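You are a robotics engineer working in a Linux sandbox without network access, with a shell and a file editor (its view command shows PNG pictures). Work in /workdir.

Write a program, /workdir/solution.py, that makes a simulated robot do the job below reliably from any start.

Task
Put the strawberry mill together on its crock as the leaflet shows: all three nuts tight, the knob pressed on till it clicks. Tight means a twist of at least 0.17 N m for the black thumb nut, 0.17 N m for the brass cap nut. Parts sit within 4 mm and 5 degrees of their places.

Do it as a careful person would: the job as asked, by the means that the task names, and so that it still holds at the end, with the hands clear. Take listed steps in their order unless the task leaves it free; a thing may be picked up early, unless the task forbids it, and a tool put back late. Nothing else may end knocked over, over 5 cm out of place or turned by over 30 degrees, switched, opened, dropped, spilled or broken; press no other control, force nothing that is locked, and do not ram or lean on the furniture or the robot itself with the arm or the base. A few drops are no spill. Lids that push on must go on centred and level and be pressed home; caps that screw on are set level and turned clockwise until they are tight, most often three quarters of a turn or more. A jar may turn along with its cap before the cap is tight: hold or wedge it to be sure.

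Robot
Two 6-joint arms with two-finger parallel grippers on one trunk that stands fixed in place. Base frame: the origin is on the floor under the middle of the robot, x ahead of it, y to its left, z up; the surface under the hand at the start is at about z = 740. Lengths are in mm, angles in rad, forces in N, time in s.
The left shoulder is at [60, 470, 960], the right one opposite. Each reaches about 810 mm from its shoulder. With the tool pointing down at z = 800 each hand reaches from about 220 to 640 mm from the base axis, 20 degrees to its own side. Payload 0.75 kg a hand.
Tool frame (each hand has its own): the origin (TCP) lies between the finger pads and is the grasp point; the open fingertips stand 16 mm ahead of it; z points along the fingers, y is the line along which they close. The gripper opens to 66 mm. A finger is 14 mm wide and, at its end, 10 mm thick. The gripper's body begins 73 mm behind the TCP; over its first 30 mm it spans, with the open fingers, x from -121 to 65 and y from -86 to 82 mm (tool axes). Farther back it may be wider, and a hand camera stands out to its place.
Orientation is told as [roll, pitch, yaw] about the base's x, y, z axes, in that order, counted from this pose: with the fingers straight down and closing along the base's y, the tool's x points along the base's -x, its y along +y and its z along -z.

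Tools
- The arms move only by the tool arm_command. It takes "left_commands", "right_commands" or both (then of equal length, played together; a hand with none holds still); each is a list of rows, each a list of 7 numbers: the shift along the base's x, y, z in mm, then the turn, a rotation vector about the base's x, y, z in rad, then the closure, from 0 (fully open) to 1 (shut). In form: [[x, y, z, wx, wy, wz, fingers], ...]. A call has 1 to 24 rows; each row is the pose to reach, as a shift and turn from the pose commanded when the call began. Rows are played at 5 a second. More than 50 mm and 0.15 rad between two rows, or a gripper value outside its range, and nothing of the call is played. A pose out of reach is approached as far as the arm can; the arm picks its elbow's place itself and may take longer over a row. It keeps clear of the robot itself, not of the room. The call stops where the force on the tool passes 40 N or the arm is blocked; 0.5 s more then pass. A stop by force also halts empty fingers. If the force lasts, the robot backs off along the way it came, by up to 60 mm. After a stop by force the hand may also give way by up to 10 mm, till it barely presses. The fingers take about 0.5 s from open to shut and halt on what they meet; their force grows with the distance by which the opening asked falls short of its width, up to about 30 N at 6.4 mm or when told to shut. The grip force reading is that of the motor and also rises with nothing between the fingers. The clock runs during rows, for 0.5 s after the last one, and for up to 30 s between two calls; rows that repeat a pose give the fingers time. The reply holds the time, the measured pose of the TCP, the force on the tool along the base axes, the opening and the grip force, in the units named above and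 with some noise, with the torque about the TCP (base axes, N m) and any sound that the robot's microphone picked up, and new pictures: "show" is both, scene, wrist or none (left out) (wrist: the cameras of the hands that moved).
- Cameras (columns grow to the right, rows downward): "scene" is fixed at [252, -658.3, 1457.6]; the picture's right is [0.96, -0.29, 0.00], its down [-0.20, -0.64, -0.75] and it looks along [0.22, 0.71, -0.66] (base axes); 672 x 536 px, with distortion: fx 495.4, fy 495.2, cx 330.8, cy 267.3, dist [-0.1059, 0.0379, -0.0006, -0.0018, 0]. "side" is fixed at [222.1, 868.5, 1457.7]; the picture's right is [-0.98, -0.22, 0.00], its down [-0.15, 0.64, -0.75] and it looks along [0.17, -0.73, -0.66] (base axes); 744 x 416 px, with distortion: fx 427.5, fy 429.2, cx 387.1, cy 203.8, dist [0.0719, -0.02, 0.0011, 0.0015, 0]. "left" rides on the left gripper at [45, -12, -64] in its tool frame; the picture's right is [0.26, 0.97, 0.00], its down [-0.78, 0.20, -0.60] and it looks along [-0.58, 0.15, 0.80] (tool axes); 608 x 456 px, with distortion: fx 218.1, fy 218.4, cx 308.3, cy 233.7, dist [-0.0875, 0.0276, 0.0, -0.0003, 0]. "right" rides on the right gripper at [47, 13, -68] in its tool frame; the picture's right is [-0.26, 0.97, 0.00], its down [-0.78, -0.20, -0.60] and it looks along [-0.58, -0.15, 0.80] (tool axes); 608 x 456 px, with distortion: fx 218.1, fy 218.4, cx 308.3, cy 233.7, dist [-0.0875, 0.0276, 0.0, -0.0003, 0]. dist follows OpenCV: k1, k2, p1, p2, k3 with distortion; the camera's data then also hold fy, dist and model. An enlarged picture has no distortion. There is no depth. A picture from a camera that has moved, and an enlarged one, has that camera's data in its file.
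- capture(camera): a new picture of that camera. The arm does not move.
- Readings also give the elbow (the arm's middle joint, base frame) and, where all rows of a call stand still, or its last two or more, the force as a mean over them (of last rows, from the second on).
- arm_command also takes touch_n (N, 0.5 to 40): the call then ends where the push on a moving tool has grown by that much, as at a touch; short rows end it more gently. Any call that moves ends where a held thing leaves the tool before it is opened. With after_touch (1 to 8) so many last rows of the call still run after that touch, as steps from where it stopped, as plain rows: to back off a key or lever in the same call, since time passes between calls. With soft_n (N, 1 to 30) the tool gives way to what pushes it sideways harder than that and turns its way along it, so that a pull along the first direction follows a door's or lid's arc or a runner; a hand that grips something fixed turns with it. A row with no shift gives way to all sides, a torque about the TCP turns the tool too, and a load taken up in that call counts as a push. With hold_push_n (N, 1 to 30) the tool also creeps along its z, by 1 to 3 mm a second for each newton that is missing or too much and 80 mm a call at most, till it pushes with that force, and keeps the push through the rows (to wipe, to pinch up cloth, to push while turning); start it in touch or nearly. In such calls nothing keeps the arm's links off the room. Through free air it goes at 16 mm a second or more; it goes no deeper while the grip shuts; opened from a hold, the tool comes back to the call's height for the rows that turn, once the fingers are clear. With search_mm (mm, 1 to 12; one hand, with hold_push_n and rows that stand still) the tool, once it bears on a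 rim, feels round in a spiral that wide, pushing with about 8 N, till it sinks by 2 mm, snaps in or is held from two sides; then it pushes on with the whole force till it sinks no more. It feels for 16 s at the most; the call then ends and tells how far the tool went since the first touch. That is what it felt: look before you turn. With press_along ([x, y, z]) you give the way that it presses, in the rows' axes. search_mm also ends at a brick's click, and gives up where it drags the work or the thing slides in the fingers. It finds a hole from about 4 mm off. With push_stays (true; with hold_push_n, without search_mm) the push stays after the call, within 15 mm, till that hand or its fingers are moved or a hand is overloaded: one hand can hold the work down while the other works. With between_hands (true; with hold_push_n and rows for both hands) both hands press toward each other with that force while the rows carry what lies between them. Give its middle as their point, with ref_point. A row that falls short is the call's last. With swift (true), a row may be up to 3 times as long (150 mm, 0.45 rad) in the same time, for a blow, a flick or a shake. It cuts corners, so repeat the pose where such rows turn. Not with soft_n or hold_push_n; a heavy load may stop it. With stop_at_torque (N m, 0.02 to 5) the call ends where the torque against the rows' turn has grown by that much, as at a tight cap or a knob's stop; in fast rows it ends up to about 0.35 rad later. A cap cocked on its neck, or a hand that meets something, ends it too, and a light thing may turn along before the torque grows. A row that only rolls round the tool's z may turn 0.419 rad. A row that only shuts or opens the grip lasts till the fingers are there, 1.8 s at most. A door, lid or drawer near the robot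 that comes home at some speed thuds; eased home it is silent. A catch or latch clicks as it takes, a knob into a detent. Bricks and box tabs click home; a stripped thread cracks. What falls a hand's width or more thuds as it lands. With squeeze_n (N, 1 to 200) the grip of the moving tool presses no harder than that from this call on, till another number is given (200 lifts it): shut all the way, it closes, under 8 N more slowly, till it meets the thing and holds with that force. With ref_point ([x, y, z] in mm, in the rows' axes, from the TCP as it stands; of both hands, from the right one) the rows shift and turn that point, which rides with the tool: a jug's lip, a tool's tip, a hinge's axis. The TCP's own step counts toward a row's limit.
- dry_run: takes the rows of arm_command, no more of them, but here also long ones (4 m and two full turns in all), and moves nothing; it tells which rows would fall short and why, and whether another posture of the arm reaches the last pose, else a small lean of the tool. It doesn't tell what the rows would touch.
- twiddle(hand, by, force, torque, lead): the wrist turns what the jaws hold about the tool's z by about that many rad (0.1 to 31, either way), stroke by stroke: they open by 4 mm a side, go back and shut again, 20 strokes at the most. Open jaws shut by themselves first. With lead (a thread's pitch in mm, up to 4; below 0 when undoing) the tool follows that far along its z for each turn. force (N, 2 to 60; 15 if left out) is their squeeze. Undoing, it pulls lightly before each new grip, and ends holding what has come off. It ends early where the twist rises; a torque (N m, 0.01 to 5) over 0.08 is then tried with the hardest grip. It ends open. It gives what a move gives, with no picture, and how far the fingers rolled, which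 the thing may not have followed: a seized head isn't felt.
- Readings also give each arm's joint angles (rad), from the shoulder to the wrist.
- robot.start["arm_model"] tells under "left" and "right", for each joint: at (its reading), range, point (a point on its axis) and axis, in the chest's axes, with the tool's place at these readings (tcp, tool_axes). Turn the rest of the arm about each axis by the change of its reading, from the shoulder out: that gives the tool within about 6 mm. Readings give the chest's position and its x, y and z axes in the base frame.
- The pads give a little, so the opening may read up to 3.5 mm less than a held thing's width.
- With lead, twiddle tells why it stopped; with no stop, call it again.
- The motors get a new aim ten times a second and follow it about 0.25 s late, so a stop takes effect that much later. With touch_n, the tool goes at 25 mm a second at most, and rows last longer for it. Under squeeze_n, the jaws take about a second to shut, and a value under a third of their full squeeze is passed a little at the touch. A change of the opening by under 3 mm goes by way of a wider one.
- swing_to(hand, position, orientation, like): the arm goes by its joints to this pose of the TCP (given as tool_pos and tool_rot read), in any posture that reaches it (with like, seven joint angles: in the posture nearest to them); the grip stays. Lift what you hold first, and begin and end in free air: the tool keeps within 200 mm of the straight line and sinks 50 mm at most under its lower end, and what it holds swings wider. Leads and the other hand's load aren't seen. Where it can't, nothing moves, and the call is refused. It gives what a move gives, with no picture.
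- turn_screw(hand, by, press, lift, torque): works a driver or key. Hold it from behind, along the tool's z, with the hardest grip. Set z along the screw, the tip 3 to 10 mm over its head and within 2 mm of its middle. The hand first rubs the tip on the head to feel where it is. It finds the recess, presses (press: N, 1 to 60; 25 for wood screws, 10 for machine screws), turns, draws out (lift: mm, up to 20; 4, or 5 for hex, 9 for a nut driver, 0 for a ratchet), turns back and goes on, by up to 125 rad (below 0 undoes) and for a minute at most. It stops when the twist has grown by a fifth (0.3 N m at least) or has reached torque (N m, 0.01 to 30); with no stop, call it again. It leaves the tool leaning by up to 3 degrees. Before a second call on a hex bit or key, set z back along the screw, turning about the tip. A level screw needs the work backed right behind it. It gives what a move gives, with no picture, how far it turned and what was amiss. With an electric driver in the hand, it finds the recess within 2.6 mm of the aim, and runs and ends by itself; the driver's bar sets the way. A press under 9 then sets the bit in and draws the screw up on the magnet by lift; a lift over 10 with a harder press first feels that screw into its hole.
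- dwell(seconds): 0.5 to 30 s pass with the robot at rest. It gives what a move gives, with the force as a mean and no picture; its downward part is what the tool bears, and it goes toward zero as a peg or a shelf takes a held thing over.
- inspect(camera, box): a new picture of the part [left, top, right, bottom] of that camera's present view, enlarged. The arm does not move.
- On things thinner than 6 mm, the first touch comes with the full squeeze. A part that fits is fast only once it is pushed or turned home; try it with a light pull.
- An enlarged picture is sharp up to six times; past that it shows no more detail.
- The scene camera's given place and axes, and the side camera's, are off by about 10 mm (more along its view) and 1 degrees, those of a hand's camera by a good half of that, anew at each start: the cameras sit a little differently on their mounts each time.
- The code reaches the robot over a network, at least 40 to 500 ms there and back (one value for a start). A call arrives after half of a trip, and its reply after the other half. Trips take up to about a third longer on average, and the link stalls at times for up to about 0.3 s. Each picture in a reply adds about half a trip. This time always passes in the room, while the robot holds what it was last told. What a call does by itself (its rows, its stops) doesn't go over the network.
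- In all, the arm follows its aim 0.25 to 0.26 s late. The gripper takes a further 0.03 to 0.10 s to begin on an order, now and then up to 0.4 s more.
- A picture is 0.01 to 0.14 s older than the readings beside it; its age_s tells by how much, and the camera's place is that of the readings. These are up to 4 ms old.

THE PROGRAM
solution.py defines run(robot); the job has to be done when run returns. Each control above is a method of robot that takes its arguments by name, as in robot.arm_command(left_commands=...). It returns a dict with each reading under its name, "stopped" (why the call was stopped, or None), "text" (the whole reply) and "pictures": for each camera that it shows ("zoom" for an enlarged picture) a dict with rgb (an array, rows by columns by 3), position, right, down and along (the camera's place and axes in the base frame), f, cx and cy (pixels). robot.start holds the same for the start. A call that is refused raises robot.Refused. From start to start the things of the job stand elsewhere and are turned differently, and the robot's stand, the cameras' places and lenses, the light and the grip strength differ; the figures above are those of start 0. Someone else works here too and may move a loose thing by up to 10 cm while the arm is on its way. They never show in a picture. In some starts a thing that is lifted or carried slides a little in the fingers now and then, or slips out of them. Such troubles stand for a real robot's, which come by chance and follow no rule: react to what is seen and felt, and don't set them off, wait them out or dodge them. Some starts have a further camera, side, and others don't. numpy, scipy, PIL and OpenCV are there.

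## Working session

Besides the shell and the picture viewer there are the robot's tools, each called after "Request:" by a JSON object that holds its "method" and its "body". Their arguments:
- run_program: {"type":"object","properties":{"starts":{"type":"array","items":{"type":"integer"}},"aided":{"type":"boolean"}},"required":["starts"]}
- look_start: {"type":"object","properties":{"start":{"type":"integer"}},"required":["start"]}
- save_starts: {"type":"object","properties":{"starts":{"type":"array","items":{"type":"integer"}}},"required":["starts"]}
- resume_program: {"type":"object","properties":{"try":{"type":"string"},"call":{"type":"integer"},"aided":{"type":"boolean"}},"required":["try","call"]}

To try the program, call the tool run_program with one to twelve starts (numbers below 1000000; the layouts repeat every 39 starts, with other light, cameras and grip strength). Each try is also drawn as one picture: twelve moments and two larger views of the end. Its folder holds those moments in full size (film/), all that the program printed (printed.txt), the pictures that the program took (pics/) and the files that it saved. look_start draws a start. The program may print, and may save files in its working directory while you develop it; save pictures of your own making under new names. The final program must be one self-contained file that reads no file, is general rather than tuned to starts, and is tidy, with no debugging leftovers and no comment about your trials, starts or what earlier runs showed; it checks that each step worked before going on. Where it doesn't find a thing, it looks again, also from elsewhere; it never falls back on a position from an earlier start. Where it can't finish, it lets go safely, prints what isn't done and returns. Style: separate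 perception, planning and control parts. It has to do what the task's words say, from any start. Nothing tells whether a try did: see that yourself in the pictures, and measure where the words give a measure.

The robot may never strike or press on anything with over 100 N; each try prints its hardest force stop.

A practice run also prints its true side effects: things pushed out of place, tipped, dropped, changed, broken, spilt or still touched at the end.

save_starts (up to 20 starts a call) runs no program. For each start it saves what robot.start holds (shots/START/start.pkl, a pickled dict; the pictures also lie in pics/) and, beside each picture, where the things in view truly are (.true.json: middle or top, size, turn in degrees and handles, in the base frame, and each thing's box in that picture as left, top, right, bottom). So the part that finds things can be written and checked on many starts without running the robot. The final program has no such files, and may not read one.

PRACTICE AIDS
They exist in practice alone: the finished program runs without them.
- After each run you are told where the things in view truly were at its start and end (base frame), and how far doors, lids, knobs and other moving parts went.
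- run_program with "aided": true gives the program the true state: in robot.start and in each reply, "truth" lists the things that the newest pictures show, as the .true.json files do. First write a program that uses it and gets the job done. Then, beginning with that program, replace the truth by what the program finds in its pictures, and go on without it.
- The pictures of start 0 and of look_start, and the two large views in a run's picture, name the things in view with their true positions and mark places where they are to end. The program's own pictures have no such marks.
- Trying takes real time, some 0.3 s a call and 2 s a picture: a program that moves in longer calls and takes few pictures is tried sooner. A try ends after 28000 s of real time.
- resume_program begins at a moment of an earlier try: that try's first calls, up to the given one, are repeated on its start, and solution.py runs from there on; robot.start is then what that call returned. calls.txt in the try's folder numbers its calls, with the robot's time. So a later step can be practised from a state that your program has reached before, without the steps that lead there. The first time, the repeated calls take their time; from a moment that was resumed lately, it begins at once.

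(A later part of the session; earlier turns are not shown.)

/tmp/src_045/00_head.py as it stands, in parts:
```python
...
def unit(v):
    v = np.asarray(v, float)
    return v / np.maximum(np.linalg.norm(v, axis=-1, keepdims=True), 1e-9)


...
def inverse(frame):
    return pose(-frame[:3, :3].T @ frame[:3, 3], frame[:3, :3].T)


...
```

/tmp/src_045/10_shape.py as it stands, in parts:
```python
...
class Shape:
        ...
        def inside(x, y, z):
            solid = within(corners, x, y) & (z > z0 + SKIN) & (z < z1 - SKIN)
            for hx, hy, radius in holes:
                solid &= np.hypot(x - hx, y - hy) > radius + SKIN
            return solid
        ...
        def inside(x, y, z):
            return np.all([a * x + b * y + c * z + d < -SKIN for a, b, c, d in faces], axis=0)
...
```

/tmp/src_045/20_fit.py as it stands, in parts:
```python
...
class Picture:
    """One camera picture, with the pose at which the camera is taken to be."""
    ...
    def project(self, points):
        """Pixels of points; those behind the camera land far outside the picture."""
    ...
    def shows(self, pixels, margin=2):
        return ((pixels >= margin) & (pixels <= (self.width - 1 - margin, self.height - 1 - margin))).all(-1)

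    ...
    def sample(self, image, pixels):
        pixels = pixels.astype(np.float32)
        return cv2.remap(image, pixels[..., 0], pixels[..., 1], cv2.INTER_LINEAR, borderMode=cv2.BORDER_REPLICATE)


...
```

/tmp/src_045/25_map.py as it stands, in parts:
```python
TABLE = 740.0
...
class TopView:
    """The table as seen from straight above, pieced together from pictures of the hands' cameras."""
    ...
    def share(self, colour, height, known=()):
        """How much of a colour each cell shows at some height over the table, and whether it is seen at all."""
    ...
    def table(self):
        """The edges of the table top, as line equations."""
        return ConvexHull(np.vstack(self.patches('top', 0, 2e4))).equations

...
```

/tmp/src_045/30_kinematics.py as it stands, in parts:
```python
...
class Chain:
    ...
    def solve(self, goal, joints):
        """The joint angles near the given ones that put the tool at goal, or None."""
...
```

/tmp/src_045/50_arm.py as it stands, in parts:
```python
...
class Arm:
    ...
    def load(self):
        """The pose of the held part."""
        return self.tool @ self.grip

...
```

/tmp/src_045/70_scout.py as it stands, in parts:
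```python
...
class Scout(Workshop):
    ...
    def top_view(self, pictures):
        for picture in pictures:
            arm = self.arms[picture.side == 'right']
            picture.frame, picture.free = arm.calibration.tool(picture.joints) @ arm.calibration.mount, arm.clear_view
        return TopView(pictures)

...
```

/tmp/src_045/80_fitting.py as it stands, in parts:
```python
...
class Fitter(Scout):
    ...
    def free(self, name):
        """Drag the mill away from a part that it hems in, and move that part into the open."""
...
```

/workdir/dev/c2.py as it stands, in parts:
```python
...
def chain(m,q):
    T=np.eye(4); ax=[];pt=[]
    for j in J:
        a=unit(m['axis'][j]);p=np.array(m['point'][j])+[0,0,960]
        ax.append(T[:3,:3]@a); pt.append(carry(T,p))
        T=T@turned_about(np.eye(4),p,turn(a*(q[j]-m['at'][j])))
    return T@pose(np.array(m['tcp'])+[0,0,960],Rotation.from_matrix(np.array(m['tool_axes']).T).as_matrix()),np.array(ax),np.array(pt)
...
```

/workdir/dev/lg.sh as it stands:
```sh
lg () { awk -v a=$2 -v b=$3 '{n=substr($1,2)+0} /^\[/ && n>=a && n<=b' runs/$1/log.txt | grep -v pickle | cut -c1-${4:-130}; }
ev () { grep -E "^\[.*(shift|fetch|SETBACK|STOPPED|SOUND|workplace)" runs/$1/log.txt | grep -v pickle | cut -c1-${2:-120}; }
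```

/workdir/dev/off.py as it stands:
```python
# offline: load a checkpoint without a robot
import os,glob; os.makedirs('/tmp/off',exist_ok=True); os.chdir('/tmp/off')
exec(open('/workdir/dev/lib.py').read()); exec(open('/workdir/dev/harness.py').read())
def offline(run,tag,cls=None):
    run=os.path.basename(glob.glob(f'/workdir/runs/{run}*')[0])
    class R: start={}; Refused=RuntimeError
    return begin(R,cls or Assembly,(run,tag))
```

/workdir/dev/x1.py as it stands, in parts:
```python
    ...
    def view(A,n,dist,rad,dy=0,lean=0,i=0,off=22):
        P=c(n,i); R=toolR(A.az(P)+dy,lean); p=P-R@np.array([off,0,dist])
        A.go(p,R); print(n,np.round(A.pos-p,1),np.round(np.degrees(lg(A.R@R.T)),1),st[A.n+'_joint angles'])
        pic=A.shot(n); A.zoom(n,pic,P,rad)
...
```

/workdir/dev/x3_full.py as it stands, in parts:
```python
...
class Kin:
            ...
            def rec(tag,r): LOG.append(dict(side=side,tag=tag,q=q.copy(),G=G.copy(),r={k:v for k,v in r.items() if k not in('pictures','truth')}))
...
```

Request:
{"method": "run_program", "body": {"starts": [41,43,45,47,49,52,55,56,57,58,59,61], "aided": true}}

```text
start 41: the program ran to its end; ended at 1639 s after 1022 calls; force stops 0; side effects: none; picture: runs/047_start41/film.png
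truly, at the start (base frame, mm): stoneware crock middle [545.0, 156.0, 795.0], turned 105.0 degrees; mill hopper middle [533.0, 482.0, 775.0], turned -107.0 degrees; sieve disc middle [363.0, 540.0, 754.0], turned 88.0 degrees; mill paddle middle [308.0, 232.0, 773.0], turned 137.0 degrees; red bridge bar middle [440.0, -84.0, 759.0], turned 2.0 degrees; mill crank middle [295.0, -183.0, 765.0], turned 62.0 degrees; black thumb nut middle [339.0, -225.0, 751.0], turned 102.0 degrees; black thumb nut middle [420.0, -305.0, 747.0], turned -33.0 degrees; brass cap nut middle [408.0, 62.0, 748.0], turned -114.0 degrees; red crank knob middle [522.0, -36.0, 761.0], turned 94.0 degrees; yellow hopper tray middle [446.0, 482.0, 749.0], turned -92.0 degrees; yellow crank tray middle [442.0, -134.0, 748.0], turned -88.0 degrees; mill leaflet middle [763.0, 186.0, 873.0], turned -94.0 degrees
truly, at the end (base frame, mm): stoneware crock middle [394.0, 224.0, 795.0], turned 116.0 degrees; mill hopper middle [394.0, 224.0, 831.0], turned -64.0 degrees; sieve disc middle [395.0, 224.0, 813.0], turned 37.0 degrees; mill paddle middle [395.0, 225.0, 840.0], turned -132.0 degrees; red bridge bar middle [394.0, 224.0, 852.0], turned -64.0 degrees; mill crank middle [386.0, 251.0, 869.0], turned 108.0 degrees; black thumb nut middle [356.0, 301.0, 862.0], turned -89.0 degrees; black thumb nut middle [431.0, 147.0, 862.0], turned 172.0 degrees; brass cap nut middle [394.0, 226.0, 874.0], turned 125.0 degrees; red crank knob middle [377.0, 279.0, 881.0], turned -140.0 degrees; yellow hopper tray middle [446.0, 481.0, 749.0], turned -92.0 degrees
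undone [] 1638.5

start 43: the program ran to its end; ended at 2099 s after 1048 calls; force stops 0; side effects: none; picture: runs/047_start43/film.png
truly, at the start (base frame, mm): stoneware crock middle [504.0, 98.0, 795.0], turned 93.0 degrees; mill hopper middle [524.0, 448.0, 775.0], turned -78.0 degrees; sieve disc middle [361.0, 468.0, 754.0], turned 102.0 degrees; mill paddle middle [368.0, 351.0, 777.0], turned 44.0 degrees; red bridge bar middle [455.0, -205.0, 759.0], turned 0.0 degrees; mill crank middle [352.0, -94.0, 753.0], turned 174.0 degrees; black thumb nut middle [599.0, -195.0, 751.0], turned -8.0 degrees; black thumb nut middle [362.0, -155.0, 751.0], turned -115.0 degrees; brass cap nut middle [266.0, -325.0, 748.0], turned -109.0 degrees; red crank knob middle [407.0, -42.0, 757.0], turned -118.0 degrees; yellow crank tray middle [455.0, -255.0, 748.0], turned -90.0 degrees
truly, at the end (base frame, mm): stoneware crock middle [352.0, 184.0, 795.0], turned 111.0 degrees; mill hopper middle [352.0, 184.0, 831.0], turned -69.0 degrees; sieve disc middle [353.0, 183.0, 813.0], turned 34.0 degrees; mill paddle middle [353.0, 184.0, 840.0], turned -124.0 degrees; red bridge bar middle [352.0, 184.0, 852.0], turned -69.0 degrees; mill crank middle [342.0, 210.0, 869.0], turned 112.0 degrees; black thumb nut middle [321.0, 264.0, 862.0], turned 161.0 degrees; black thumb nut middle [383.0, 104.0, 862.0], turned -160.0 degrees; brass cap nut middle [352.0, 185.0, 874.0], turned -111.0 degrees; red crank knob middle [332.0, 237.0, 881.0], turned 140.0 degrees; yellow hopper tray middle [456.0, 433.0, 749.0], turned -78.0 degrees; yellow crank tray middle [455.0, -255.0, 748.0], turned -90.0 degrees
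undone [] 2098.3

start 45: the program ran to its end; ended at 1835 s after 1124 calls; force stops 0; side effects: none; picture: runs/047_start45/film.png
truly, at the start (base frame, mm): stoneware crock middle [505.0, -33.0, 795.0], turned -122.0 degrees; mill hopper middle [589.0, 306.0, 775.0], turned 95.0 degrees; sieve disc middle [398.0, 334.0, 754.0], turned 156.0 degrees; mill paddle middle [405.0, 205.0, 777.0], turned -89.0 degrees; red bridge bar middle [505.0, -305.0, 759.0], turned 0.0 degrees; mill crank middle [491.0, -213.0, 760.0], turned -160.0 degrees; black thumb nut middle [622.0, -383.0, 751.0], turned -75.0 degrees; black thumb nut middle [318.0, -205.0, 747.0], turned -171.0 degrees; brass cap nut middle [331.0, -344.0, 748.0], turned 165.0 degrees; red crank knob middle [662.0, -146.0, 757.0], turned -92.0 degrees; yellow hopper tray middle [490.0, 263.0, 749.0], turned -89.0 degrees; yellow crank tray middle [505.0, -355.0, 748.0], turned -90.0 degrees
truly, at the end (base frame, mm): stoneware crock middle [375.0, -139.0, 795.0], turned 160.0 degrees; mill hopper middle [374.0, -139.0, 831.0], turned 160.0 degrees; sieve disc middle [374.0, -139.0, 813.0], turned -73.0 degrees; mill paddle middle [374.0, -138.0, 840.0], turned -18.0 degrees; red bridge bar middle [375.0, -138.0, 852.0], turned -20.0 degrees; mill crank middle [348.0, -127.0, 870.0], turned 158.0 degrees; black thumb nut middle [455.0, -169.0, 862.0], turned 78.0 degrees; black thumb nut middle [294.0, -109.0, 862.0], turned -46.0 degrees; brass cap nut middle [373.0, -138.0, 874.0], turned -150.0 degrees; red crank knob middle [321.0, -116.0, 881.0], turned -119.0 degrees; yellow crank tray middle [504.0, -363.0, 748.0], turned -89.0 degrees; yellow hopper tray middle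 [502.0, 275.0, 749.0], turned -90.0 degrees
A setback on the way to the hopper: the crock is not where it was.
A setback on the way to the hopper: the hopper is not in the fingers.
A setback on the way to the hopper: the hopper is not where it was.
A setback on the way to the paddle: the hand cannot get to its place.
A setback on the way to the crank: the crank is not where it was.
A setback on the way to the cap: the cap is not in the fingers.
undone [] 1834.5

start 47: the program ran to its end; ended at 1612 s after 925 calls; force stops 0; side effects: none; picture: runs/047_start47/film.png
truly, at the start (base frame, mm): stoneware crock middle [548.0, -36.0, 795.0], turned -29.0 degrees; mill hopper middle [620.0, 289.0, 775.0], turned -95.0 degrees; sieve disc middle [470.0, 356.0, 754.0], turned 85.0 degrees; mill paddle middle [430.0, 246.0, 777.0], turned -117.0 degrees; red bridge bar middle [555.0, -305.0, 759.0], turned 0.0 degrees; mill crank middle [443.0, -450.0, 763.0], turned -106.0 degrees; black thumb nut middle [424.0, -335.0, 751.0], turned 148.0 degrees; black thumb nut middle [625.0, -455.0, 751.0], turned 7.0 degrees; brass cap nut middle [528.0, -502.0, 748.0], turned -87.0 degrees; red crank knob middle [577.0, -516.0, 757.0], turned 30.0 degrees; yellow hopper tray middle [551.0, 295.0, 749.0], turned -95.0 degrees; yellow crank tray middle [555.0, -355.0, 748.0], turned -90.0 degrees
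truly, at the end (base frame, mm): stoneware crock middle [397.0, -144.0, 795.0], turned -19.0 degrees; mill hopper middle [396.0, -143.0, 831.0], turned 160.0 degrees; sieve disc middle [397.0, -144.0, 813.0], turned 80.0 degrees; mill paddle middle [397.0, -143.0, 840.0], turned 163.0 degrees; red bridge bar middle [396.0, -143.0, 852.0], turned -20.0 degrees; mill crank middle [370.0, -135.0, 870.0], turned 163.0 degrees; black thumb nut middle [477.0, -173.0, 862.0], turned -46.0 degrees; black thumb nut middle [315.0, -114.0, 862.0], turned -89.0 degrees; brass cap nut middle [396.0, -143.0, 874.0], turned 40.0 degrees; red crank knob middle [342.0, -126.0, 881.0], turned -146.0 degrees; yellow crank tray middle [555.0, -355.0, 748.0], turned -90.0 degrees; yellow hopper tray middle [551.0, 295.0, 749.0], turned -95.0 degrees
undone [] 1612.2

start 49: the program ran to its end; ended at 708 s after 434 calls; force stops 0; side effects: bm sieve on the floor; bm nut0 on the floor; picture: runs/047_start49/film.png
truly, at the start (base frame, mm): stoneware crock middle [557.0, 0.0, 795.0], turned -1.0 degrees; mill hopper middle [705.0, 357.0, 775.0], turned -76.0 degrees; sieve disc middle [538.0, 388.0, 754.0], turned 168.0 degrees; mill paddle middle [451.0, 143.0, 773.0], turned -174.0 degrees; red bridge bar middle [596.0, -273.0, 759.0], turned -1.0 degrees; mill crank middle [578.0, -186.0, 757.0], turned 176.0 degrees; black thumb nut middle [452.0, -164.0, 747.0], turned 56.0 degrees; black thumb nut middle [491.0, -362.0, 751.0], turned -46.0 degrees; brass cap nut middle [505.0, -313.0, 752.0], turned 91.0 degrees; red crank knob middle [623.0, -121.0, 757.0], turned -65.0 degrees; yellow crank tray middle [595.0, -323.0, 748.0], turned -91.0 degrees
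truly, at the end (base frame, mm): stoneware crock middle [422.0, -121.0, 795.0], turned -21.0 degrees; mill hopper middle [422.0, -121.0, 831.0], turned -21.0 degrees; sieve disc middle [300.0, 153.0, 10.0], turned 39.0 degrees; mill paddle middle [451.0, 143.0, 773.0], turned -174.0 degrees; red bridge bar middle [596.0, -273.0, 759.0], turned -1.0 degrees; mill crank middle [578.0, -186.0, 757.0], turned 176.0 degrees; black thumb nut middle [4.0, -141.0, 7.0], turned 146.0 degrees; black thumb nut middle [491.0, -362.0, 751.0], turned -46.0 degrees; brass cap nut middle [505.0, -313.0, 752.0], turned 91.0 degrees; red crank knob middle [623.0, -121.0, 757.0], turned -65.0 degrees; yellow crank tray middle [595.0, -323.0, 748.0], turned -91.0 degrees; yellow hopper tray middle [600.0, 334.0, 749.0], turned -91.0 degrees
A setback on the way to the sieve: the sieve is not where it was.
A setback on the way to the sieve: the sieve is not where it was.
A setback on the way to the sieve: the sieve is not where it was.
A setback on the way to the sieve: the sieve is not where it was.
A setback on the way to the sieve: the sieve is not where it was.
A setback on the way to the sieve: the sieve is not where it was.
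A setback on the way to the sieve: the sieve is not where it was.
The mill is not finished. Not in place or not fast: sieve, paddle, bar, nut, second nut, crank, cap, knob.
undone ['sieve', 'paddle', 'bar', 'nut', 'second nut', 'crank', 'cap', 'knob'] 707.5

start 52: the program ran to its end; ended at 1886 s after 1023 calls; force stops 0; side effects: none; picture: runs/047_start52/film.png
truly, at the start (base frame, mm): stoneware crock middle [493.0, 13.0, 795.0], turned 145.0 degrees; mill hopper middle [531.0, 389.0, 775.0], turned -84.0 degrees; sieve disc middle [380.0, 439.0, 754.0], turned -102.0 degrees; mill paddle middle [383.0, 318.0, 777.0], turned -84.0 degrees; red bridge bar middle [455.0, -255.0, 759.0], turned 0.0 degrees; mill crank middle [339.0, -365.0, 757.0], turned -164.0 degrees; black thumb nut middle [320.0, -131.0, 747.0], turned -54.0 degrees; black thumb nut middle [528.0, -455.0, 747.0], turned 22.0 degrees; brass cap nut middle [629.0, -277.0, 748.0], turned -128.0 degrees; red crank knob middle [299.0, -79.0, 757.0], turned -163.0 degrees; yellow crank tray middle [455.0, -305.0, 748.0], turned -90.0 degrees; yellow hopper tray middle [462.0, 383.0, 749.0], turned -84.0 degrees; mill leaflet middle [739.0, 15.0, 873.0], turned -88.0 degrees
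truly, at the end (base frame, mm): stoneware crock middle [330.0, 155.0, 795.0], turned 143.0 degrees; mill hopper middle [331.0, 155.0, 831.0], turned 143.0 degrees; sieve disc middle [331.0, 156.0, 813.0], turned -129.0 degrees; mill paddle middle [330.0, 155.0, 840.0], turned 146.0 degrees; red bridge bar middle [330.0, 156.0, 852.0], turned 143.0 degrees; mill crank middle [308.0, 172.0, 870.0], turned 143.0 degrees; black thumb nut middle [262.0, 208.0, 862.0], turned 109.0 degrees; black thumb nut middle [399.0, 103.0, 862.0], turned -69.0 degrees; brass cap nut middle [330.0, 156.0, 874.0], turned -43.0 degrees; red crank knob middle [285.0, 190.0, 881.0], turned 18.0 degrees; yellow hopper tray middle [460.0, 383.0, 749.0], turned -85.0 degrees; yellow crank tray middle [454.0, -305.0, 748.0], turned -90.0 degrees
A setback on the way to the bar: the bar is not where it was.
undone [] 1885.4

start 55: the program ran to its end; ended at 1125 s after 572 calls; force stops 0; side effects: none; picture: runs/047_start55/film.png
truly, at the start (base frame, mm): stoneware crock middle [608.0, -47.0, 795.0], turned -167.0 degrees; mill hopper middle [626.0, 288.0, 775.0], turned -88.0 degrees; sieve disc middle [452.0, 300.0, 754.0], turned 86.0 degrees; mill paddle middle [445.0, 189.0, 777.0], turned -94.0 degrees; red bridge bar middle [555.0, -305.0, 759.0], turned 0.0 degrees; mill crank middle [403.0, -499.0, 753.0], turned 149.0 degrees; black thumb nut middle [472.0, -424.0, 751.0], turned 62.0 degrees; black thumb nut middle [471.0, -530.0, 747.0], turned 163.0 degrees; brass cap nut middle [683.0, -394.0, 752.0], turned -101.0 degrees; red crank knob middle [420.0, -196.0, 757.0], turned -115.0 degrees; yellow crank tray middle [555.0, -355.0, 748.0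], turned -90.0 degrees; yellow hopper tray middle [534.0, 240.0, 749.0], turned -94.0 degrees
truly, at the end (base frame, mm): stoneware crock middle [413.0, -153.0, 795.0], turned 163.0 degrees; mill hopper middle [463.0, 702.0, 777.0], turned -94.0 degrees; sieve disc middle [453.0, 302.0, 754.0], turned 87.0 degrees; mill paddle middle [446.0, 190.0, 777.0], turned -93.0 degrees; red bridge bar middle [555.0, -305.0, 759.0], turned 0.0 degrees; mill crank middle [403.0, -499.0, 753.0], turned 149.0 degrees; black thumb nut middle [472.0, -424.0, 751.0], turned 62.0 degrees; black thumb nut middle [471.0, -530.0, 747.0], turned 163.0 degrees; brass cap nut middle [683.0, -394.0, 752.0], turned -101.0 degrees; red crank knob middle [447.0, -368.0, 761.0], turned -118.0 degrees; yellow crank tray middle [555.0, -355.0, 748.0], turned -90.0 degrees; yellow hopper tray middle [534.0, 242.0, 749.0], turned -93.0 degrees
A setback on the way to the hopper: the hopper is not in the fingers.
A setback on the way to the hopper: the hopper is not where it was.
A setback on the way to the hopper: the hopper is not to be found.
A setback on the way to the hopper: the hopper is not to be found.
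A setback on the way to the hopper: the hopper is not to be found.
A setback on the way to the hopper: the hopper is not to be found.
A setback on the way to the hopper: the hopper is not to be found.
The mill is not finished. Not in place or not fast: hopper, sieve, paddle, bar, nut, second nut, crank, cap, knob.
undone ['hopper', 'sieve', 'paddle', 'bar', 'nut', 'second nut', 'crank', 'cap', 'knob'] 1124.7

start 56: the program ran to its end; ended at 1599 s after 1022 calls; force stops 0; side effects: none; picture: runs/047_start56/film.png
truly, at the start (base frame, mm): stoneware crock middle [546.0, 35.0, 795.0], turned 16.0 degrees; mill hopper middle [620.0, 347.0, 775.0], turned -98.0 degrees; sieve disc middle [475.0, 423.0, 754.0], turned 82.0 degrees; mill paddle middle [459.0, 312.0, 777.0], turned -98.0 degrees; red bridge bar middle [555.0, -255.0, 759.0], turned 0.0 degrees; mill crank middle [403.0, -456.0, 761.0], turned -85.0 degrees; black thumb nut middle [486.0, -151.0, 747.0], turned 120.0 degrees; black thumb nut middle [554.0, -467.0, 747.0], turned -31.0 degrees; brass cap nut middle [641.0, -105.0, 748.0], turned -105.0 degrees; red crank knob middle [555.0, -408.0, 761.0], turned -69.0 degrees; yellow crank tray middle [555.0, -305.0, 748.0], turned -90.0 degrees; yellow hopper tray middle [551.0, 357.0, 749.0], turned -98.0 degrees
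truly, at the end (base frame, mm): stoneware crock middle [400.0, 158.0, 795.0], turned 8.0 degrees; mill hopper middle [398.0, 158.0, 831.0], turned -172.0 degrees; sieve disc middle [398.0, 158.0, 813.0], turned 22.0 degrees; mill paddle middle [398.0, 158.0, 840.0], turned -168.0 degrees; red bridge bar middle [397.0, 157.0, 852.0], turned -172.0 degrees; mill crank middle [370.0, 153.0, 870.0], turned -170.0 degrees; black thumb nut middle [483.0, 170.0, 862.0], turned -113.0 degrees; black thumb nut middle [313.0, 145.0, 862.0], turned 165.0 degrees; brass cap nut middle [397.0, 158.0, 874.0], turned 98.0 degrees; red crank knob middle [341.0, 148.0, 881.0], turned 43.0 degrees; yellow hopper tray middle [549.0, 357.0, 749.0], turned -98.0 degrees; yellow crank tray middle [555.0, -305.0, 748.0], turned -90.0 degrees
undone [] 1598.8

start 57: the program ran to its end; ended at 1658 s after 977 calls; force stops 0; side effects: none; picture: runs/047_start57/film.png
truly, at the start (base frame, mm): stoneware crock middle [430.0, 160.0, 795.0], turned -23.0 degrees; mill hopper middle [530.0, 398.0, 775.0], turned 79.0 degrees; sieve disc middle [345.0, 470.0, 754.0], turned 91.0 degrees; mill paddle middle [346.0, 358.0, 777.0], turned -89.0 degrees; red bridge bar middle [445.0, -132.0, 759.0], turned -6.0 degrees; mill crank middle [589.0, -235.0, 767.0], turned -143.0 degrees; black thumb nut middle [341.0, -76.0, 751.0], turned 69.0 degrees; black thumb nut middle [577.0, -161.0, 751.0], turned 48.0 degrees; brass cap nut middle [423.0, -372.0, 748.0], turned -27.0 degrees; red crank knob middle [317.0, -128.0, 761.0], turned -159.0 degrees; yellow crank tray middle [440.0, -182.0, 748.0], turned -96.0 degrees; yellow hopper tray middle [430.0, 416.0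, 749.0], turned -89.0 degrees; mill leaflet middle [740.0, 120.0, 873.0], turned -88.0 degrees
truly, at the end (base frame, mm): stoneware crock middle [361.0, 194.0, 795.0], turned -24.0 degrees; mill hopper middle [360.0, 196.0, 831.0], turned -24.0 degrees; sieve disc middle [362.0, 197.0, 813.0], turned 73.0 degrees; mill paddle middle [361.0, 197.0, 840.0], turned -83.0 degrees; red bridge bar middle [361.0, 196.0, 852.0], turned -24.0 degrees; mill crank middle [336.0, 209.0, 870.0], turned 153.0 degrees; black thumb nut middle [439.0, 161.0, 862.0], turned 166.0 degrees; black thumb nut middle [282.0, 231.0, 862.0], turned -78.0 degrees; brass cap nut middle [360.0, 197.0, 874.0], turned 141.0 degrees; red crank knob middle [310.0, 222.0, 881.0], turned 109.0 degrees; yellow hopper tray middle [430.0, 416.0, 749.0], turned -89.0 degrees; yellow crank tray middle [440.0, -182.0, 748.0], turned -96.0 degrees
undone [] 1657.4

start 58: the program ran to its end; ended at 2058 s after 1082 calls; force stops 0; side effects: none; picture: runs/047_start58/film.png
truly, at the start (base frame, mm): stoneware crock middle [463.0, 19.0, 795.0], turned -179.0 degrees; mill hopper middle [562.0, 367.0, 775.0], turned -69.0 degrees; sieve disc middle [405.0, 433.0, 754.0], turned 96.0 degrees; mill paddle middle [650.0, 163.0, 773.0], turned 91.0 degrees; red bridge bar middle [485.0, -198.0, 759.0], turned 2.0 degrees; mill crank middle [315.0, -369.0, 753.0], turned -83.0 degrees; black thumb nut middle [502.0, -394.0, 747.0], turned 91.0 degrees; black thumb nut middle [439.0, -262.0, 751.0], turned 162.0 degrees; brass cap nut middle [426.0, -410.0, 748.0], turned 166.0 degrees; red crank knob middle [516.0, -305.0, 761.0], turned -161.0 degrees; yellow crank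 tray middle [487.0, -248.0, 748.0], turned -88.0 degrees; yellow hopper tray middle [496.0, 387.0, 749.0], turned -84.0 degrees
truly, at the end (base frame, mm): stoneware crock middle [372.0, 156.0, 795.0], turned -174.0 degrees; mill hopper middle [372.0, 156.0, 831.0], turned -174.0 degrees; sieve disc middle [372.0, 155.0, 813.0], turned 14.0 degrees; mill paddle middle [371.0, 155.0, 840.0], turned -48.0 degrees; red bridge bar middle [371.0, 155.0, 852.0], turned -174.0 degrees; mill crank middle [343.0, 149.0, 869.0], turned -170.0 degrees; black thumb nut middle [457.0, 165.0, 862.0], turned -152.0 degrees; black thumb nut middle [286.0, 146.0, 862.0], turned -74.0 degrees; brass cap nut middle [370.0, 154.0, 874.0], turned -160.0 degrees; red crank knob middle [315.0, 144.0, 881.0], turned 70.0 degrees; yellow hopper tray middle [496.0, 387.0, 749.0], turned -84.0 degrees; yellow crank tray middle [487.0, -248.0, 748.0], turned -88.0 degrees
A setback on the way to the hopper: the hopper slipped out of the fingers.
A setback on the way to the bar: the bar slipped out of the fingers.
undone [] 2057.4

start 59: the program ran to its end; ended at 1744 s after 1083 calls; force stops 0; side effects: none; picture: runs/047_start59/film.png
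truly, at the start (base frame, mm): stoneware crock middle [556.0, -18.0, 795.0], turned -165.0 degrees; mill hopper middle [627.0, 234.0, 775.0], turned -96.0 degrees; sieve disc middle [479.0, 305.0, 754.0], turned 84.0 degrees; mill paddle middle [467.0, 194.0, 777.0], turned -96.0 degrees; red bridge bar middle [555.0, -305.0, 759.0], turned 0.0 degrees; mill crank middle [589.0, -222.0, 763.0], turned 118.0 degrees; black thumb nut middle [477.0, -532.0, 747.0], turned 80.0 degrees; black thumb nut middle [382.0, -325.0, 747.0], turned 51.0 degrees; brass cap nut middle [403.0, -502.0, 748.0], turned 46.0 degrees; red crank knob middle [705.0, -166.0, 757.0], turned -70.0 degrees; yellow hopper tray middle [557.0, 242.0, 749.0], turned -96.0 degrees
truly, at the end (base frame, mm): stoneware crock middle [413.0, -160.0, 795.0], turned 177.0 degrees; mill hopper middle [412.0, -160.0, 831.0], turned 176.0 degrees; sieve disc middle [413.0, -159.0, 813.0], turned -145.0 degrees; mill paddle middle [412.0, -159.0, 840.0], turned -66.0 degrees; red bridge bar middle [411.0, -160.0, 852.0], turned -4.0 degrees; mill crank middle [383.0, -158.0, 869.0], turned 176.0 degrees; black thumb nut middle [498.0, -165.0, 862.0], turned -70.0 degrees; black thumb nut middle [327.0, -154.0, 862.0], turned -118.0 degrees; brass cap nut middle [410.0, -159.0, 874.0], turned 95.0 degrees; red crank knob middle [354.0, -156.0, 881.0], turned -115.0 degrees; yellow crank tray middle [555.0, -355.0, 748.0], turned -90.0 degrees; yellow hopper tray middle [555.0, 243.0, 749.0], turned -97.0 degrees
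A setback on the way to the second nut: the second nut sits askew in the fingers.
undone [] 1744.0

start 61: the program ran to its end; ended at 2207 s after 1062 calls; force stops 0; side effects: none; picture: runs/047_start61/film.png
truly, at the start (base frame, mm): stoneware crock middle [458.0, 56.0, 795.0], turned -56.0 degrees; mill hopper middle [526.0, 429.0, 775.0], turned -85.0 degrees; sieve disc middle [367.0, 471.0, 754.0], turned 95.0 degrees; mill paddle middle [376.0, 360.0, 777.0], turned -85.0 degrees; red bridge bar middle [441.0, -173.0, 759.0], turned -4.0 degrees; mill crank middle [408.0, -253.0, 763.0], turned 108.0 degrees; black thumb nut middle [506.0, -234.0, 751.0], turned 128.0 degrees; black thumb nut middle [394.0, -403.0, 747.0], turned -118.0 degrees; brass cap nut middle [554.0, -130.0, 752.0], turned -2.0 degrees; red crank knob middle [471.0, -394.0, 757.0], turned 16.0 degrees; yellow crank tray middle [437.0, -223.0, 748.0], turned -94.0 degrees
truly, at the end (base frame, mm): stoneware crock middle [332.0, 183.0, 795.0], turned -56.0 degrees; mill hopper middle [333.0, 183.0, 831.0], turned -57.0 degrees; sieve disc middle [334.0, 183.0, 813.0], turned 36.0 degrees; mill paddle middle [334.0, 184.0, 840.0], turned 127.0 degrees; red bridge bar middle [333.0, 183.0, 852.0], turned -57.0 degrees; mill crank middle [318.0, 207.0, 870.0], turned 124.0 degrees; black thumb nut middle [285.0, 255.0, 862.0], turned -18.0 degrees; black thumb nut middle [380.0, 112.0, 862.0], turned 76.0 degrees; brass cap nut middle [333.0, 184.0, 874.0], turned 36.0 degrees; red crank knob middle [302.0, 231.0, 881.0], turned -124.0 degrees; yellow hopper tray middle [456.0, 423.0, 749.0], turned -85.0 degrees; yellow crank tray middle [437.0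, -223.0, 748.0], turned -94.0 degrees
A setback on the way to the hopper: the hopper is not in the fingers.
A setback on the way to the hopper: the hopper slipped out of the fingers.
undone [] 2206.4
```

```bash
cd /workdir; source dev/lg.sh; ev 047_start49 170 | head -30; grep -E "world|misfits" runs/047_start49/log.txt | cut -c1-600; python - <<'E'
exec(open('/workdir/dev/off.py').read())
job=offline('047_start49','map'); W=job.world
from scipy.spatial import HalfspaceIntersection
h=HalfspaceIntersection(W.table,np.array([550.,0])); P=h.intersections; print(P[ConvexHull(P).vertices].round())
E
```

```text
[120] workplace [ 426. -124.] -21.56 3.13 now 88.46 1.75
[120] shift nut right 0.14 [ 390. -300.  740.]
[140] SOUND heard: thud, thud
[169] workplace [ 424.56 -125.26] -21.86 1.78 now 1.78 1.64
[169] shift hopper left 0.53 [520.  40. 740.]
[189] fetch hopper right 1.64 24.0 13.8 27.8
[230] shift sieve left 0.49 [400.  10. 740.]
[253] SOUND heard: thud
[253] fetch sieve right 1.58 24.0 33 33
[258] SETBACK sieve the sieve is not where it was 
[332] fetch sieve right 0.08 0.0 33 33
[344] SETBACK sieve the sieve is not where it was 
[351] fetch sieve right 0.07 0.0 33 33
[364] SETBACK sieve the sieve is not where it was 
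[371] fetch sieve right 0.1 0.0 33 33
[380] SETBACK sieve the sieve is not where it was 
[387] fetch sieve right 0.16 0.0 33 33
[396] SETBACK sieve the sieve is not where it was 
[403] fetch sieve right 0.19 0.0 33 33
[413] SETBACK sieve the sieve is not where it was 
[420] fetch sieve right 0.29 0.0 33 33
[430] SETBACK sieve the sieve is not where it was 
[60] misfits [0, 1, 1, 0, 1, 0, 1, 0, 2, 1, 1, 0, 1, 0] {'crock': ('crock', 0), 'hopper': ('hopper', 2), 'bar': ('bar', 9)}
[120] world {'leaflet': [825.0, -20.0, 740.0], 'crock': [562.0, -7.0, 740.0], 'hopper': [713.0, 349.0, 744.0], 'bar': [596.0, -281.0, 755.0], 'left tray': [604.0, 323.0, 740.0], 'right tray': [598.0, -329.0, 740.0], 'sieve': [545.0, 382.0, 745.0], 'paddle': [457.0, 137.0, 739.0], 'knob': [626.0, -129.0, 739.0], 'cap': [505.0, -319.0, 744.0], 'nut': [454.0, -169.0, 740.0], 'second nut': [490.0, -368.0, 744.0], 'crank': [607.0, -203.0, 747.0]}
[[ 948. -495.]
 [ 948.  388.]
 [ 873.  575.]
 [ 842.  648.]
 [ 840.  650.]
 [ 467.  748.]
 [ 402.  748.]
 [ 400.  740.]
 [ 338.  337.]
 [ 338.  198.]
 [ 342. -225.]
 [ 352. -373.]
 [ 355. -387.]
 [ 392. -500.]
 [ 398. -505.]
 [ 500. -508.]
 [ 665. -510.]
 [ 865. -510.]
 [ 910. -507.]]
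```

View /workdir/runs/047_start49/film.png

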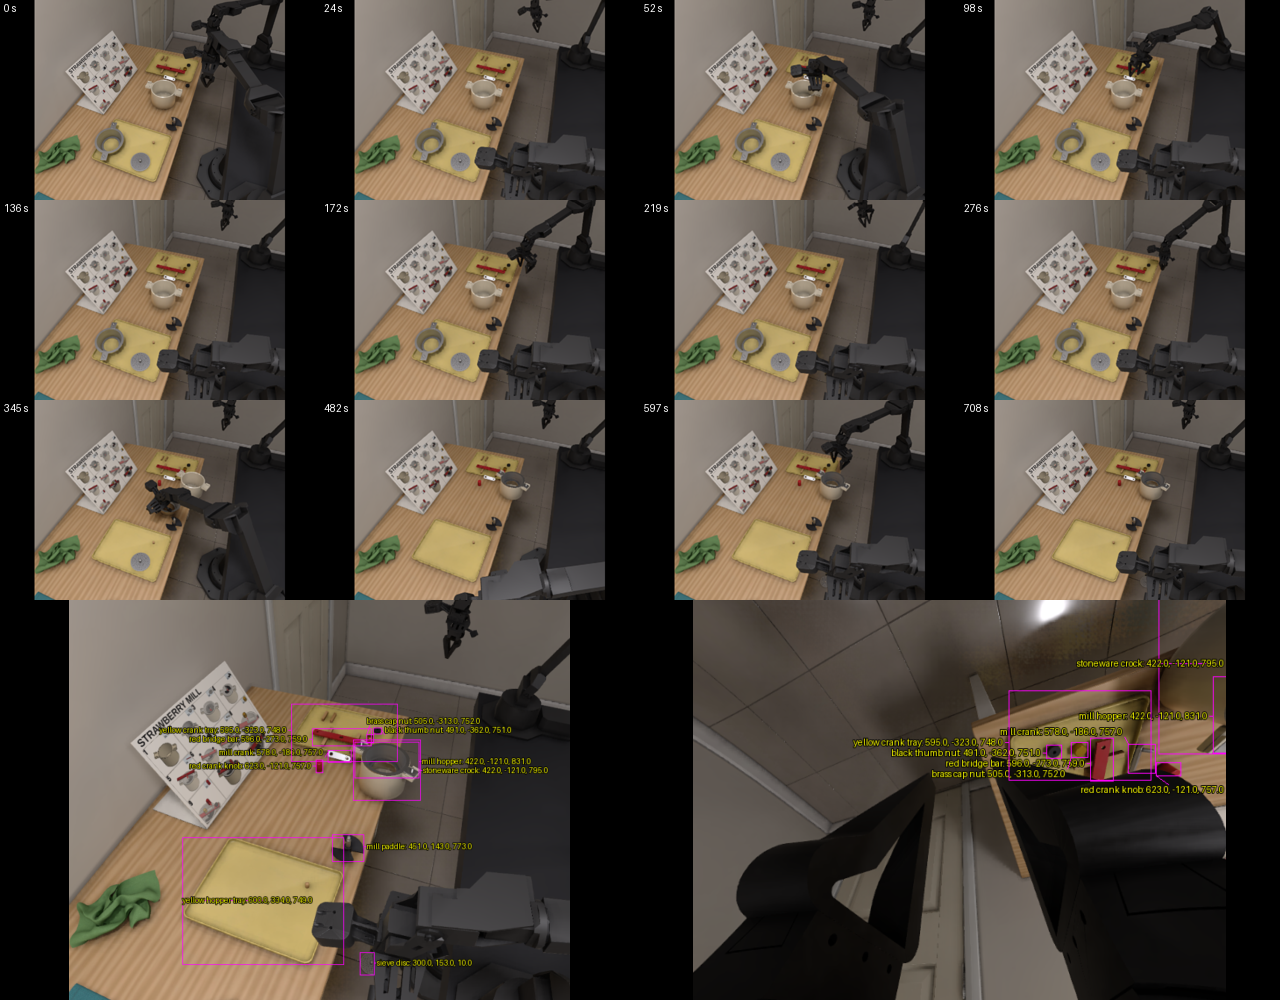

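```bash
cd /workdir; cat dev/tw1.py; cat dev/ortho.py | head -40; ls runs/047_start49/pics | head -30
```

```text
import pickle,sys,numpy as np
np.set_printoptions(suppress=True,linewidth=200)
run=sys.argv[1]; lo,hi=int(sys.argv[2]),int(sys.argv[3]); side=sys.argv[4]
R=pickle.load(open(f'runs/{run}/rec.pkl','rb'))
for i in range(lo,min(hi+1,len(R))):
    n,k,r=R[i]
    if n!='arm_command' or f'{side}_commands' not in k: continue
    rows=np.array(k[f'{side}_commands'])
    T=[t for t in r.get('truth',[]) if any(t['name'].endswith(x) for x in sys.argv[5:])]
    print(i,len(rows),'cmd',rows[-1,:3].round(1),'at',r[f'{side}_tool_pos'],'F',[round(f) for f in r[f'{side}_contact_force']],'g',r[f'{side}_finger_gap'],(r['stopped'] or '')[18:60],*['%s %d %d %d y%d t%d'%(t['name'].split()[-1][:3],*t['centre'][:2],t['foot_top_z'][0],t.get('yaw',0),t.get('tilt',0)) for t in T])
import pickle,numpy as np,cv2
exec(open('/workdir/src/00_head.py').read())
def campose(p): return pose(p['position'],np.c_[p['right'],p['down'],p['along']])
def proj(p,C,X):
    c=carry(inverse(C),X); x=c[...,0]/c[...,2];y=c[...,1]/c[...,2]
    if 'dist' in p:
        k1,k2,p1,p2,_=p['dist']; r2=x*x+y*y;k=1+k1*r2+k2*r2*r2
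        x,y=x*k+2*p1*x*y+p2*(r2+2*x*x),y*k+p1*(r2+2*y*y)+2*p2*x*y
    return np.stack([p['f']*x+p['cx'],p.get('fy',p['f'])*y+p['cy']],-1)
def ortho(p,C,F,x0,x1,y0,y1,s,tick=5):
    "picture of the plane z=0 of frame F; x right, y up"
    X,Y=np.meshgrid(np.arange(x0,x1,1/s),np.arange(y1,y0,-1/s))
    uv=proj(p,C,carry(F,np.stack([X,Y,0*X],-1))).astype(np.float32)
    im=cv2.remap(p['rgb'][:,:,::-1],uv[...,0],uv[...,1],cv2.INTER_CUBIC)
    im=(255*(im/255.)**0.7).astype(np.uint8)
    for x in range(int(np.ceil(x0/tick))*tick,int(x1)+1,tick):
        for y in range(int(np.ceil(y0/tick))*tick,int(y1)+1,tick):
            cv2.circle(im,(int(round((x-x0)*s)),int(round((y1-y)*s))),1,(0,255,0) if x and y else (0,0,255),-1)
        if x%(2*tick)==0: cv2.putText(im,str(x),(int((x-x0)*s)-8,10),0,0.35,(255,255,0))
    for y in range(int(np.ceil(y0/tick))*tick,int(y1)+1,tick):
        if y%(2*tick)==0: cv2.putText(im,str(y),(0,int((y1-y)*s)+3),0,0.35,(255,255,0))
    return im
def tile(ims,cols,out='/workdir/view/a.png'):
    h=max(i.shape[0] for i in ims);w=max(i.shape[1] for i in ims)
    W=np.zeros((h*((len(ims)+cols-1)//cols),w*cols,3),np.uint8)
    for k,i in enumerate(ims): W[(k//cols)*h:(k//cols)*h+i.shape[0],(k%cols)*w:(k%cols)*w+i.shape[1]]=i
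    cv2.imwrite(out,W)
000_left.json
000_left.png
000_right.json
000_right.png
000_scene.json
000_scene.png
000_side.json
000_side.png
005_left.json
005_left.png
007_left.json
007_left.png
010_left.json
010_left.png
012_left.json
012_left.png
015_left.json
015_left.png
020_right.json
020_right.png
022_right.json
022_right.png
025_right.json
025_right.png
027_right.json
027_right.png
030_right.json
030_right.png
034_zoom.json
034_zoom.png
```

```bash
cd /workdir; cat > dev/tb1.py <<'E'
exec(open('/workdir/dev/off.py').read())
from PIL import Image
def survey_pics(run,job,n=10):
    d=glob.glob(f'/workdir/runs/{run}*')[0]; R=pickle.load(open(d+'/rec.pkl','rb')); pics=[]
    for i,(nm,k,r) in enumerate(R[:36]):
        if nm!='capture': continue
        side=k['camera']; arm=job.arms[side=='right']; data=dict(r['pictures'][side]); data['rgb']=np.array(Image.open(f'{d}/pics/{i:03d}_{side}.png').convert('RGB'))
        p=Picture(data); j=i
        while side+'_joint angles' not in R[j][2]: j-=1
        coarse=np.array(R[j][2][side+'_joint angles'])[arm.chain.used]
        p.side=side; p.joints=arm.chain.solve(p.told@inverse(arm.calibration.told_mount),coarse)
        if p.joints is None: p.joints=coarse
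        pics.append(p)
    return pics[:n]
def colour_map(view,height=0):
    pts=np.dstack([view.GRID,np.full(view.GRID.shape[:2],TABLE+height)]); tot=np.zeros((*pts.shape[:2],3)); ws=np.zeros(pts.shape[:2])
    for p in view.pictures:
        px=p.project(pts); w=p.shows(px)*p.sample(p.free.astype(np.float32),px)*np.maximum(-unit(pts-p.eye)[...,2],0)**10
        tot+=w[...,None]*p.sample(p.rgb.astype(np.float32),px); ws+=w
    return (tot/(ws[...,None]+1e-9))[...,::-1].astype(np.uint8).copy()
def draw_hull(im,table,c=(0,255,0)):
    v=inside(table,TopView.GRID); im[np.abs(v)<1.5]=c; return im
if __name__=='__main__':
    run=sys.argv[1]; job=offline(run,'map'); pics=survey_pics(run,job); view=job.top_view(pics)
    sh,seen=view.share('top',0)
    a=draw_hull(colour_map(view),job.world.table); b=draw_hull(cv2.cvtColor((sh*seen*255).astype(np.uint8),cv2.COLOR_GRAY2BGR),view.table())
    top=np.hstack([a,b]); top=cv2.resize(top,None,fx=1.5,fy=1.5)
    sm=np.vstack([np.hstack([cv2.resize(p.rgb[:,:,::-1],(348,261)) for p in (pics+pics)[k:k+5]]) for k in (0,5)])
    cv2.imwrite('/workdir/view/a.png',np.vstack([top,sm]))
E
python dev/tb1.py 047_start49
```

```text
Traceback (most recent call last):
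  File "/workdir/dev/tb1.py", line 24, in <module>
    run=sys.argv[1]; job=offline(run,'map'); pics=survey_pics(run,job); view=job.top_view(pics)
                                                  ~~~~~~~~~~~^^^^^^^^^
  File "/workdir/dev/tb1.py", line 7, in survey_pics
    side=k['camera']; arm=job.arms[side=='right']; data=dict(r['pictures'][side]); data['rgb']=np.array(Image.open(f'{d}/pics/{i:03d}_{side}.png').convert('RGB'))
                                                                                                        ~~~~~~~~~~^^^^^^^^^^^^^^^^^^^^^^^^^^^^^^^^
FileNotFoundError: [Errno 2] No such file or directory: '/workdir/runs/047_start49/pics/004_left.png'
```

View /workdir/view/a.png

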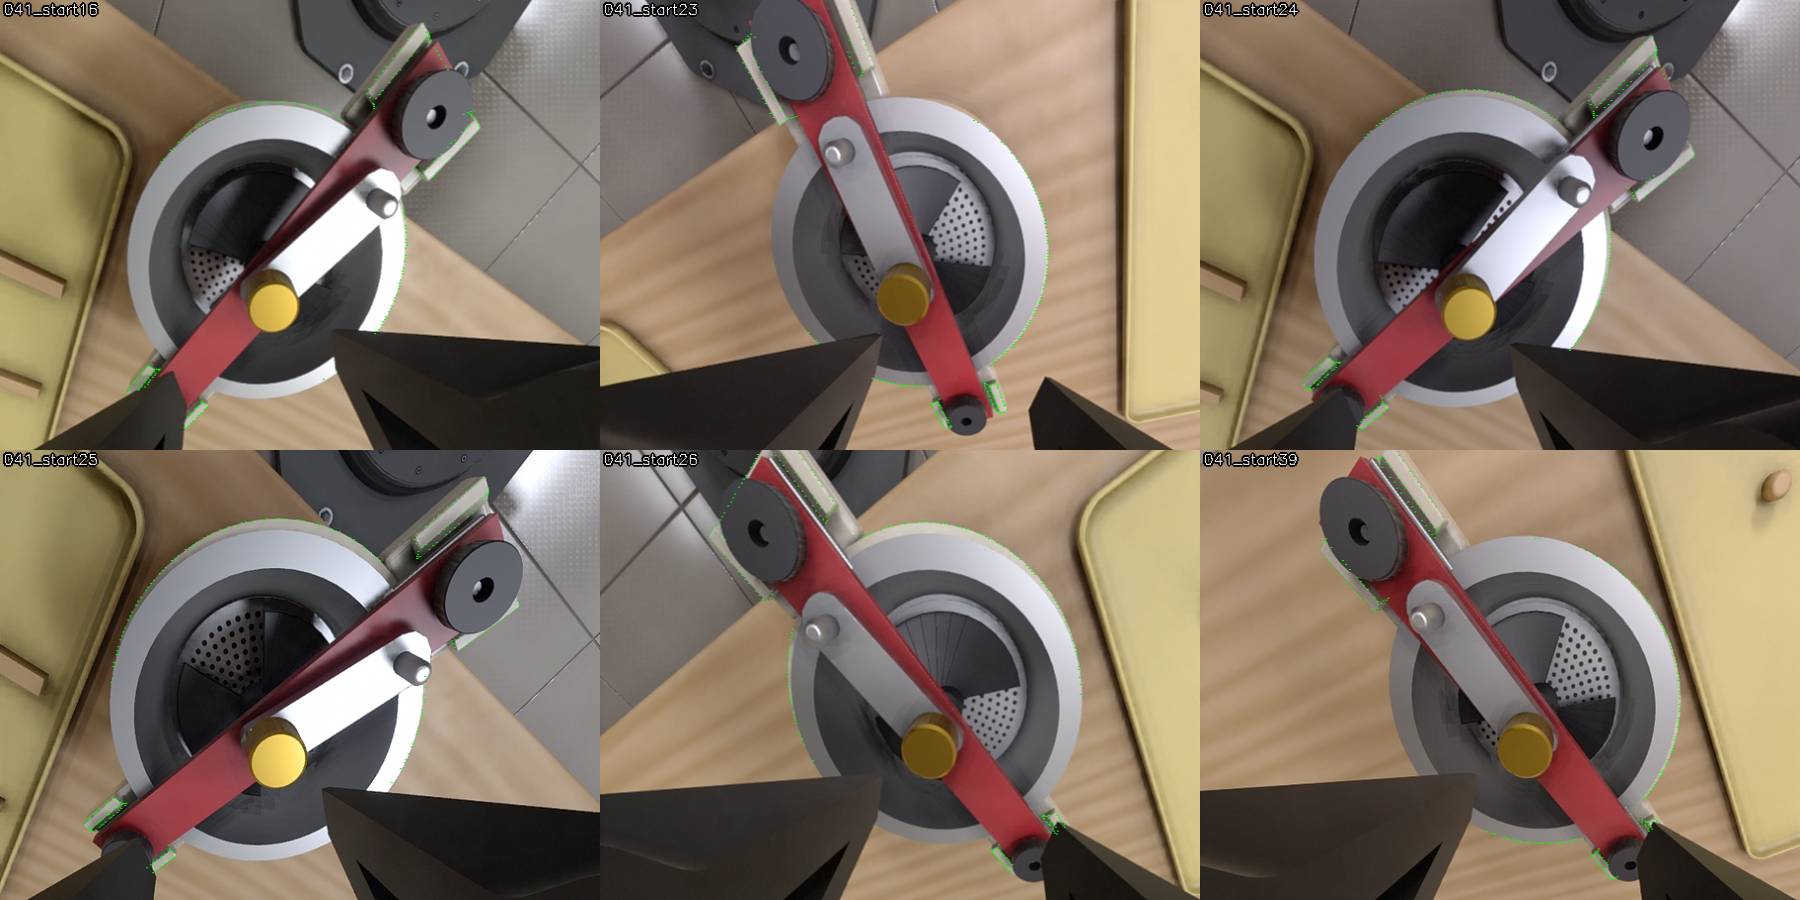

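```bash
cd /workdir; sed -i 's/{i:03d}_{side}/{i+1:03d}_{side}/' dev/tb1.py; python dev/tb1.py 047_start49 && echo ok
```

```text
Traceback (most recent call last):
  File "/workdir/dev/tb1.py", line 24, in <module>
    run=sys.argv[1]; job=offline(run,'map'); pics=survey_pics(run,job); view=job.top_view(pics)
                                                  ~~~~~~~~~~~^^^^^^^^^
  File "/workdir/dev/tb1.py", line 7, in survey_pics
    side=k['camera']; arm=job.arms[side=='right']; data=dict(r['pictures'][side]); data['rgb']=np.array(Image.open(f'{d}/pics/{i+1:03d}_{side}.png').convert('RGB'))
                                                                                                        ~~~~~~~~~~^^^^^^^^^^^^^^^^^^^^^^^^^^^^^^^^^^
FileNotFoundError: [Errno 2] No such file or directory: '/workdir/runs/047_start49/pics/009_left.png'
```

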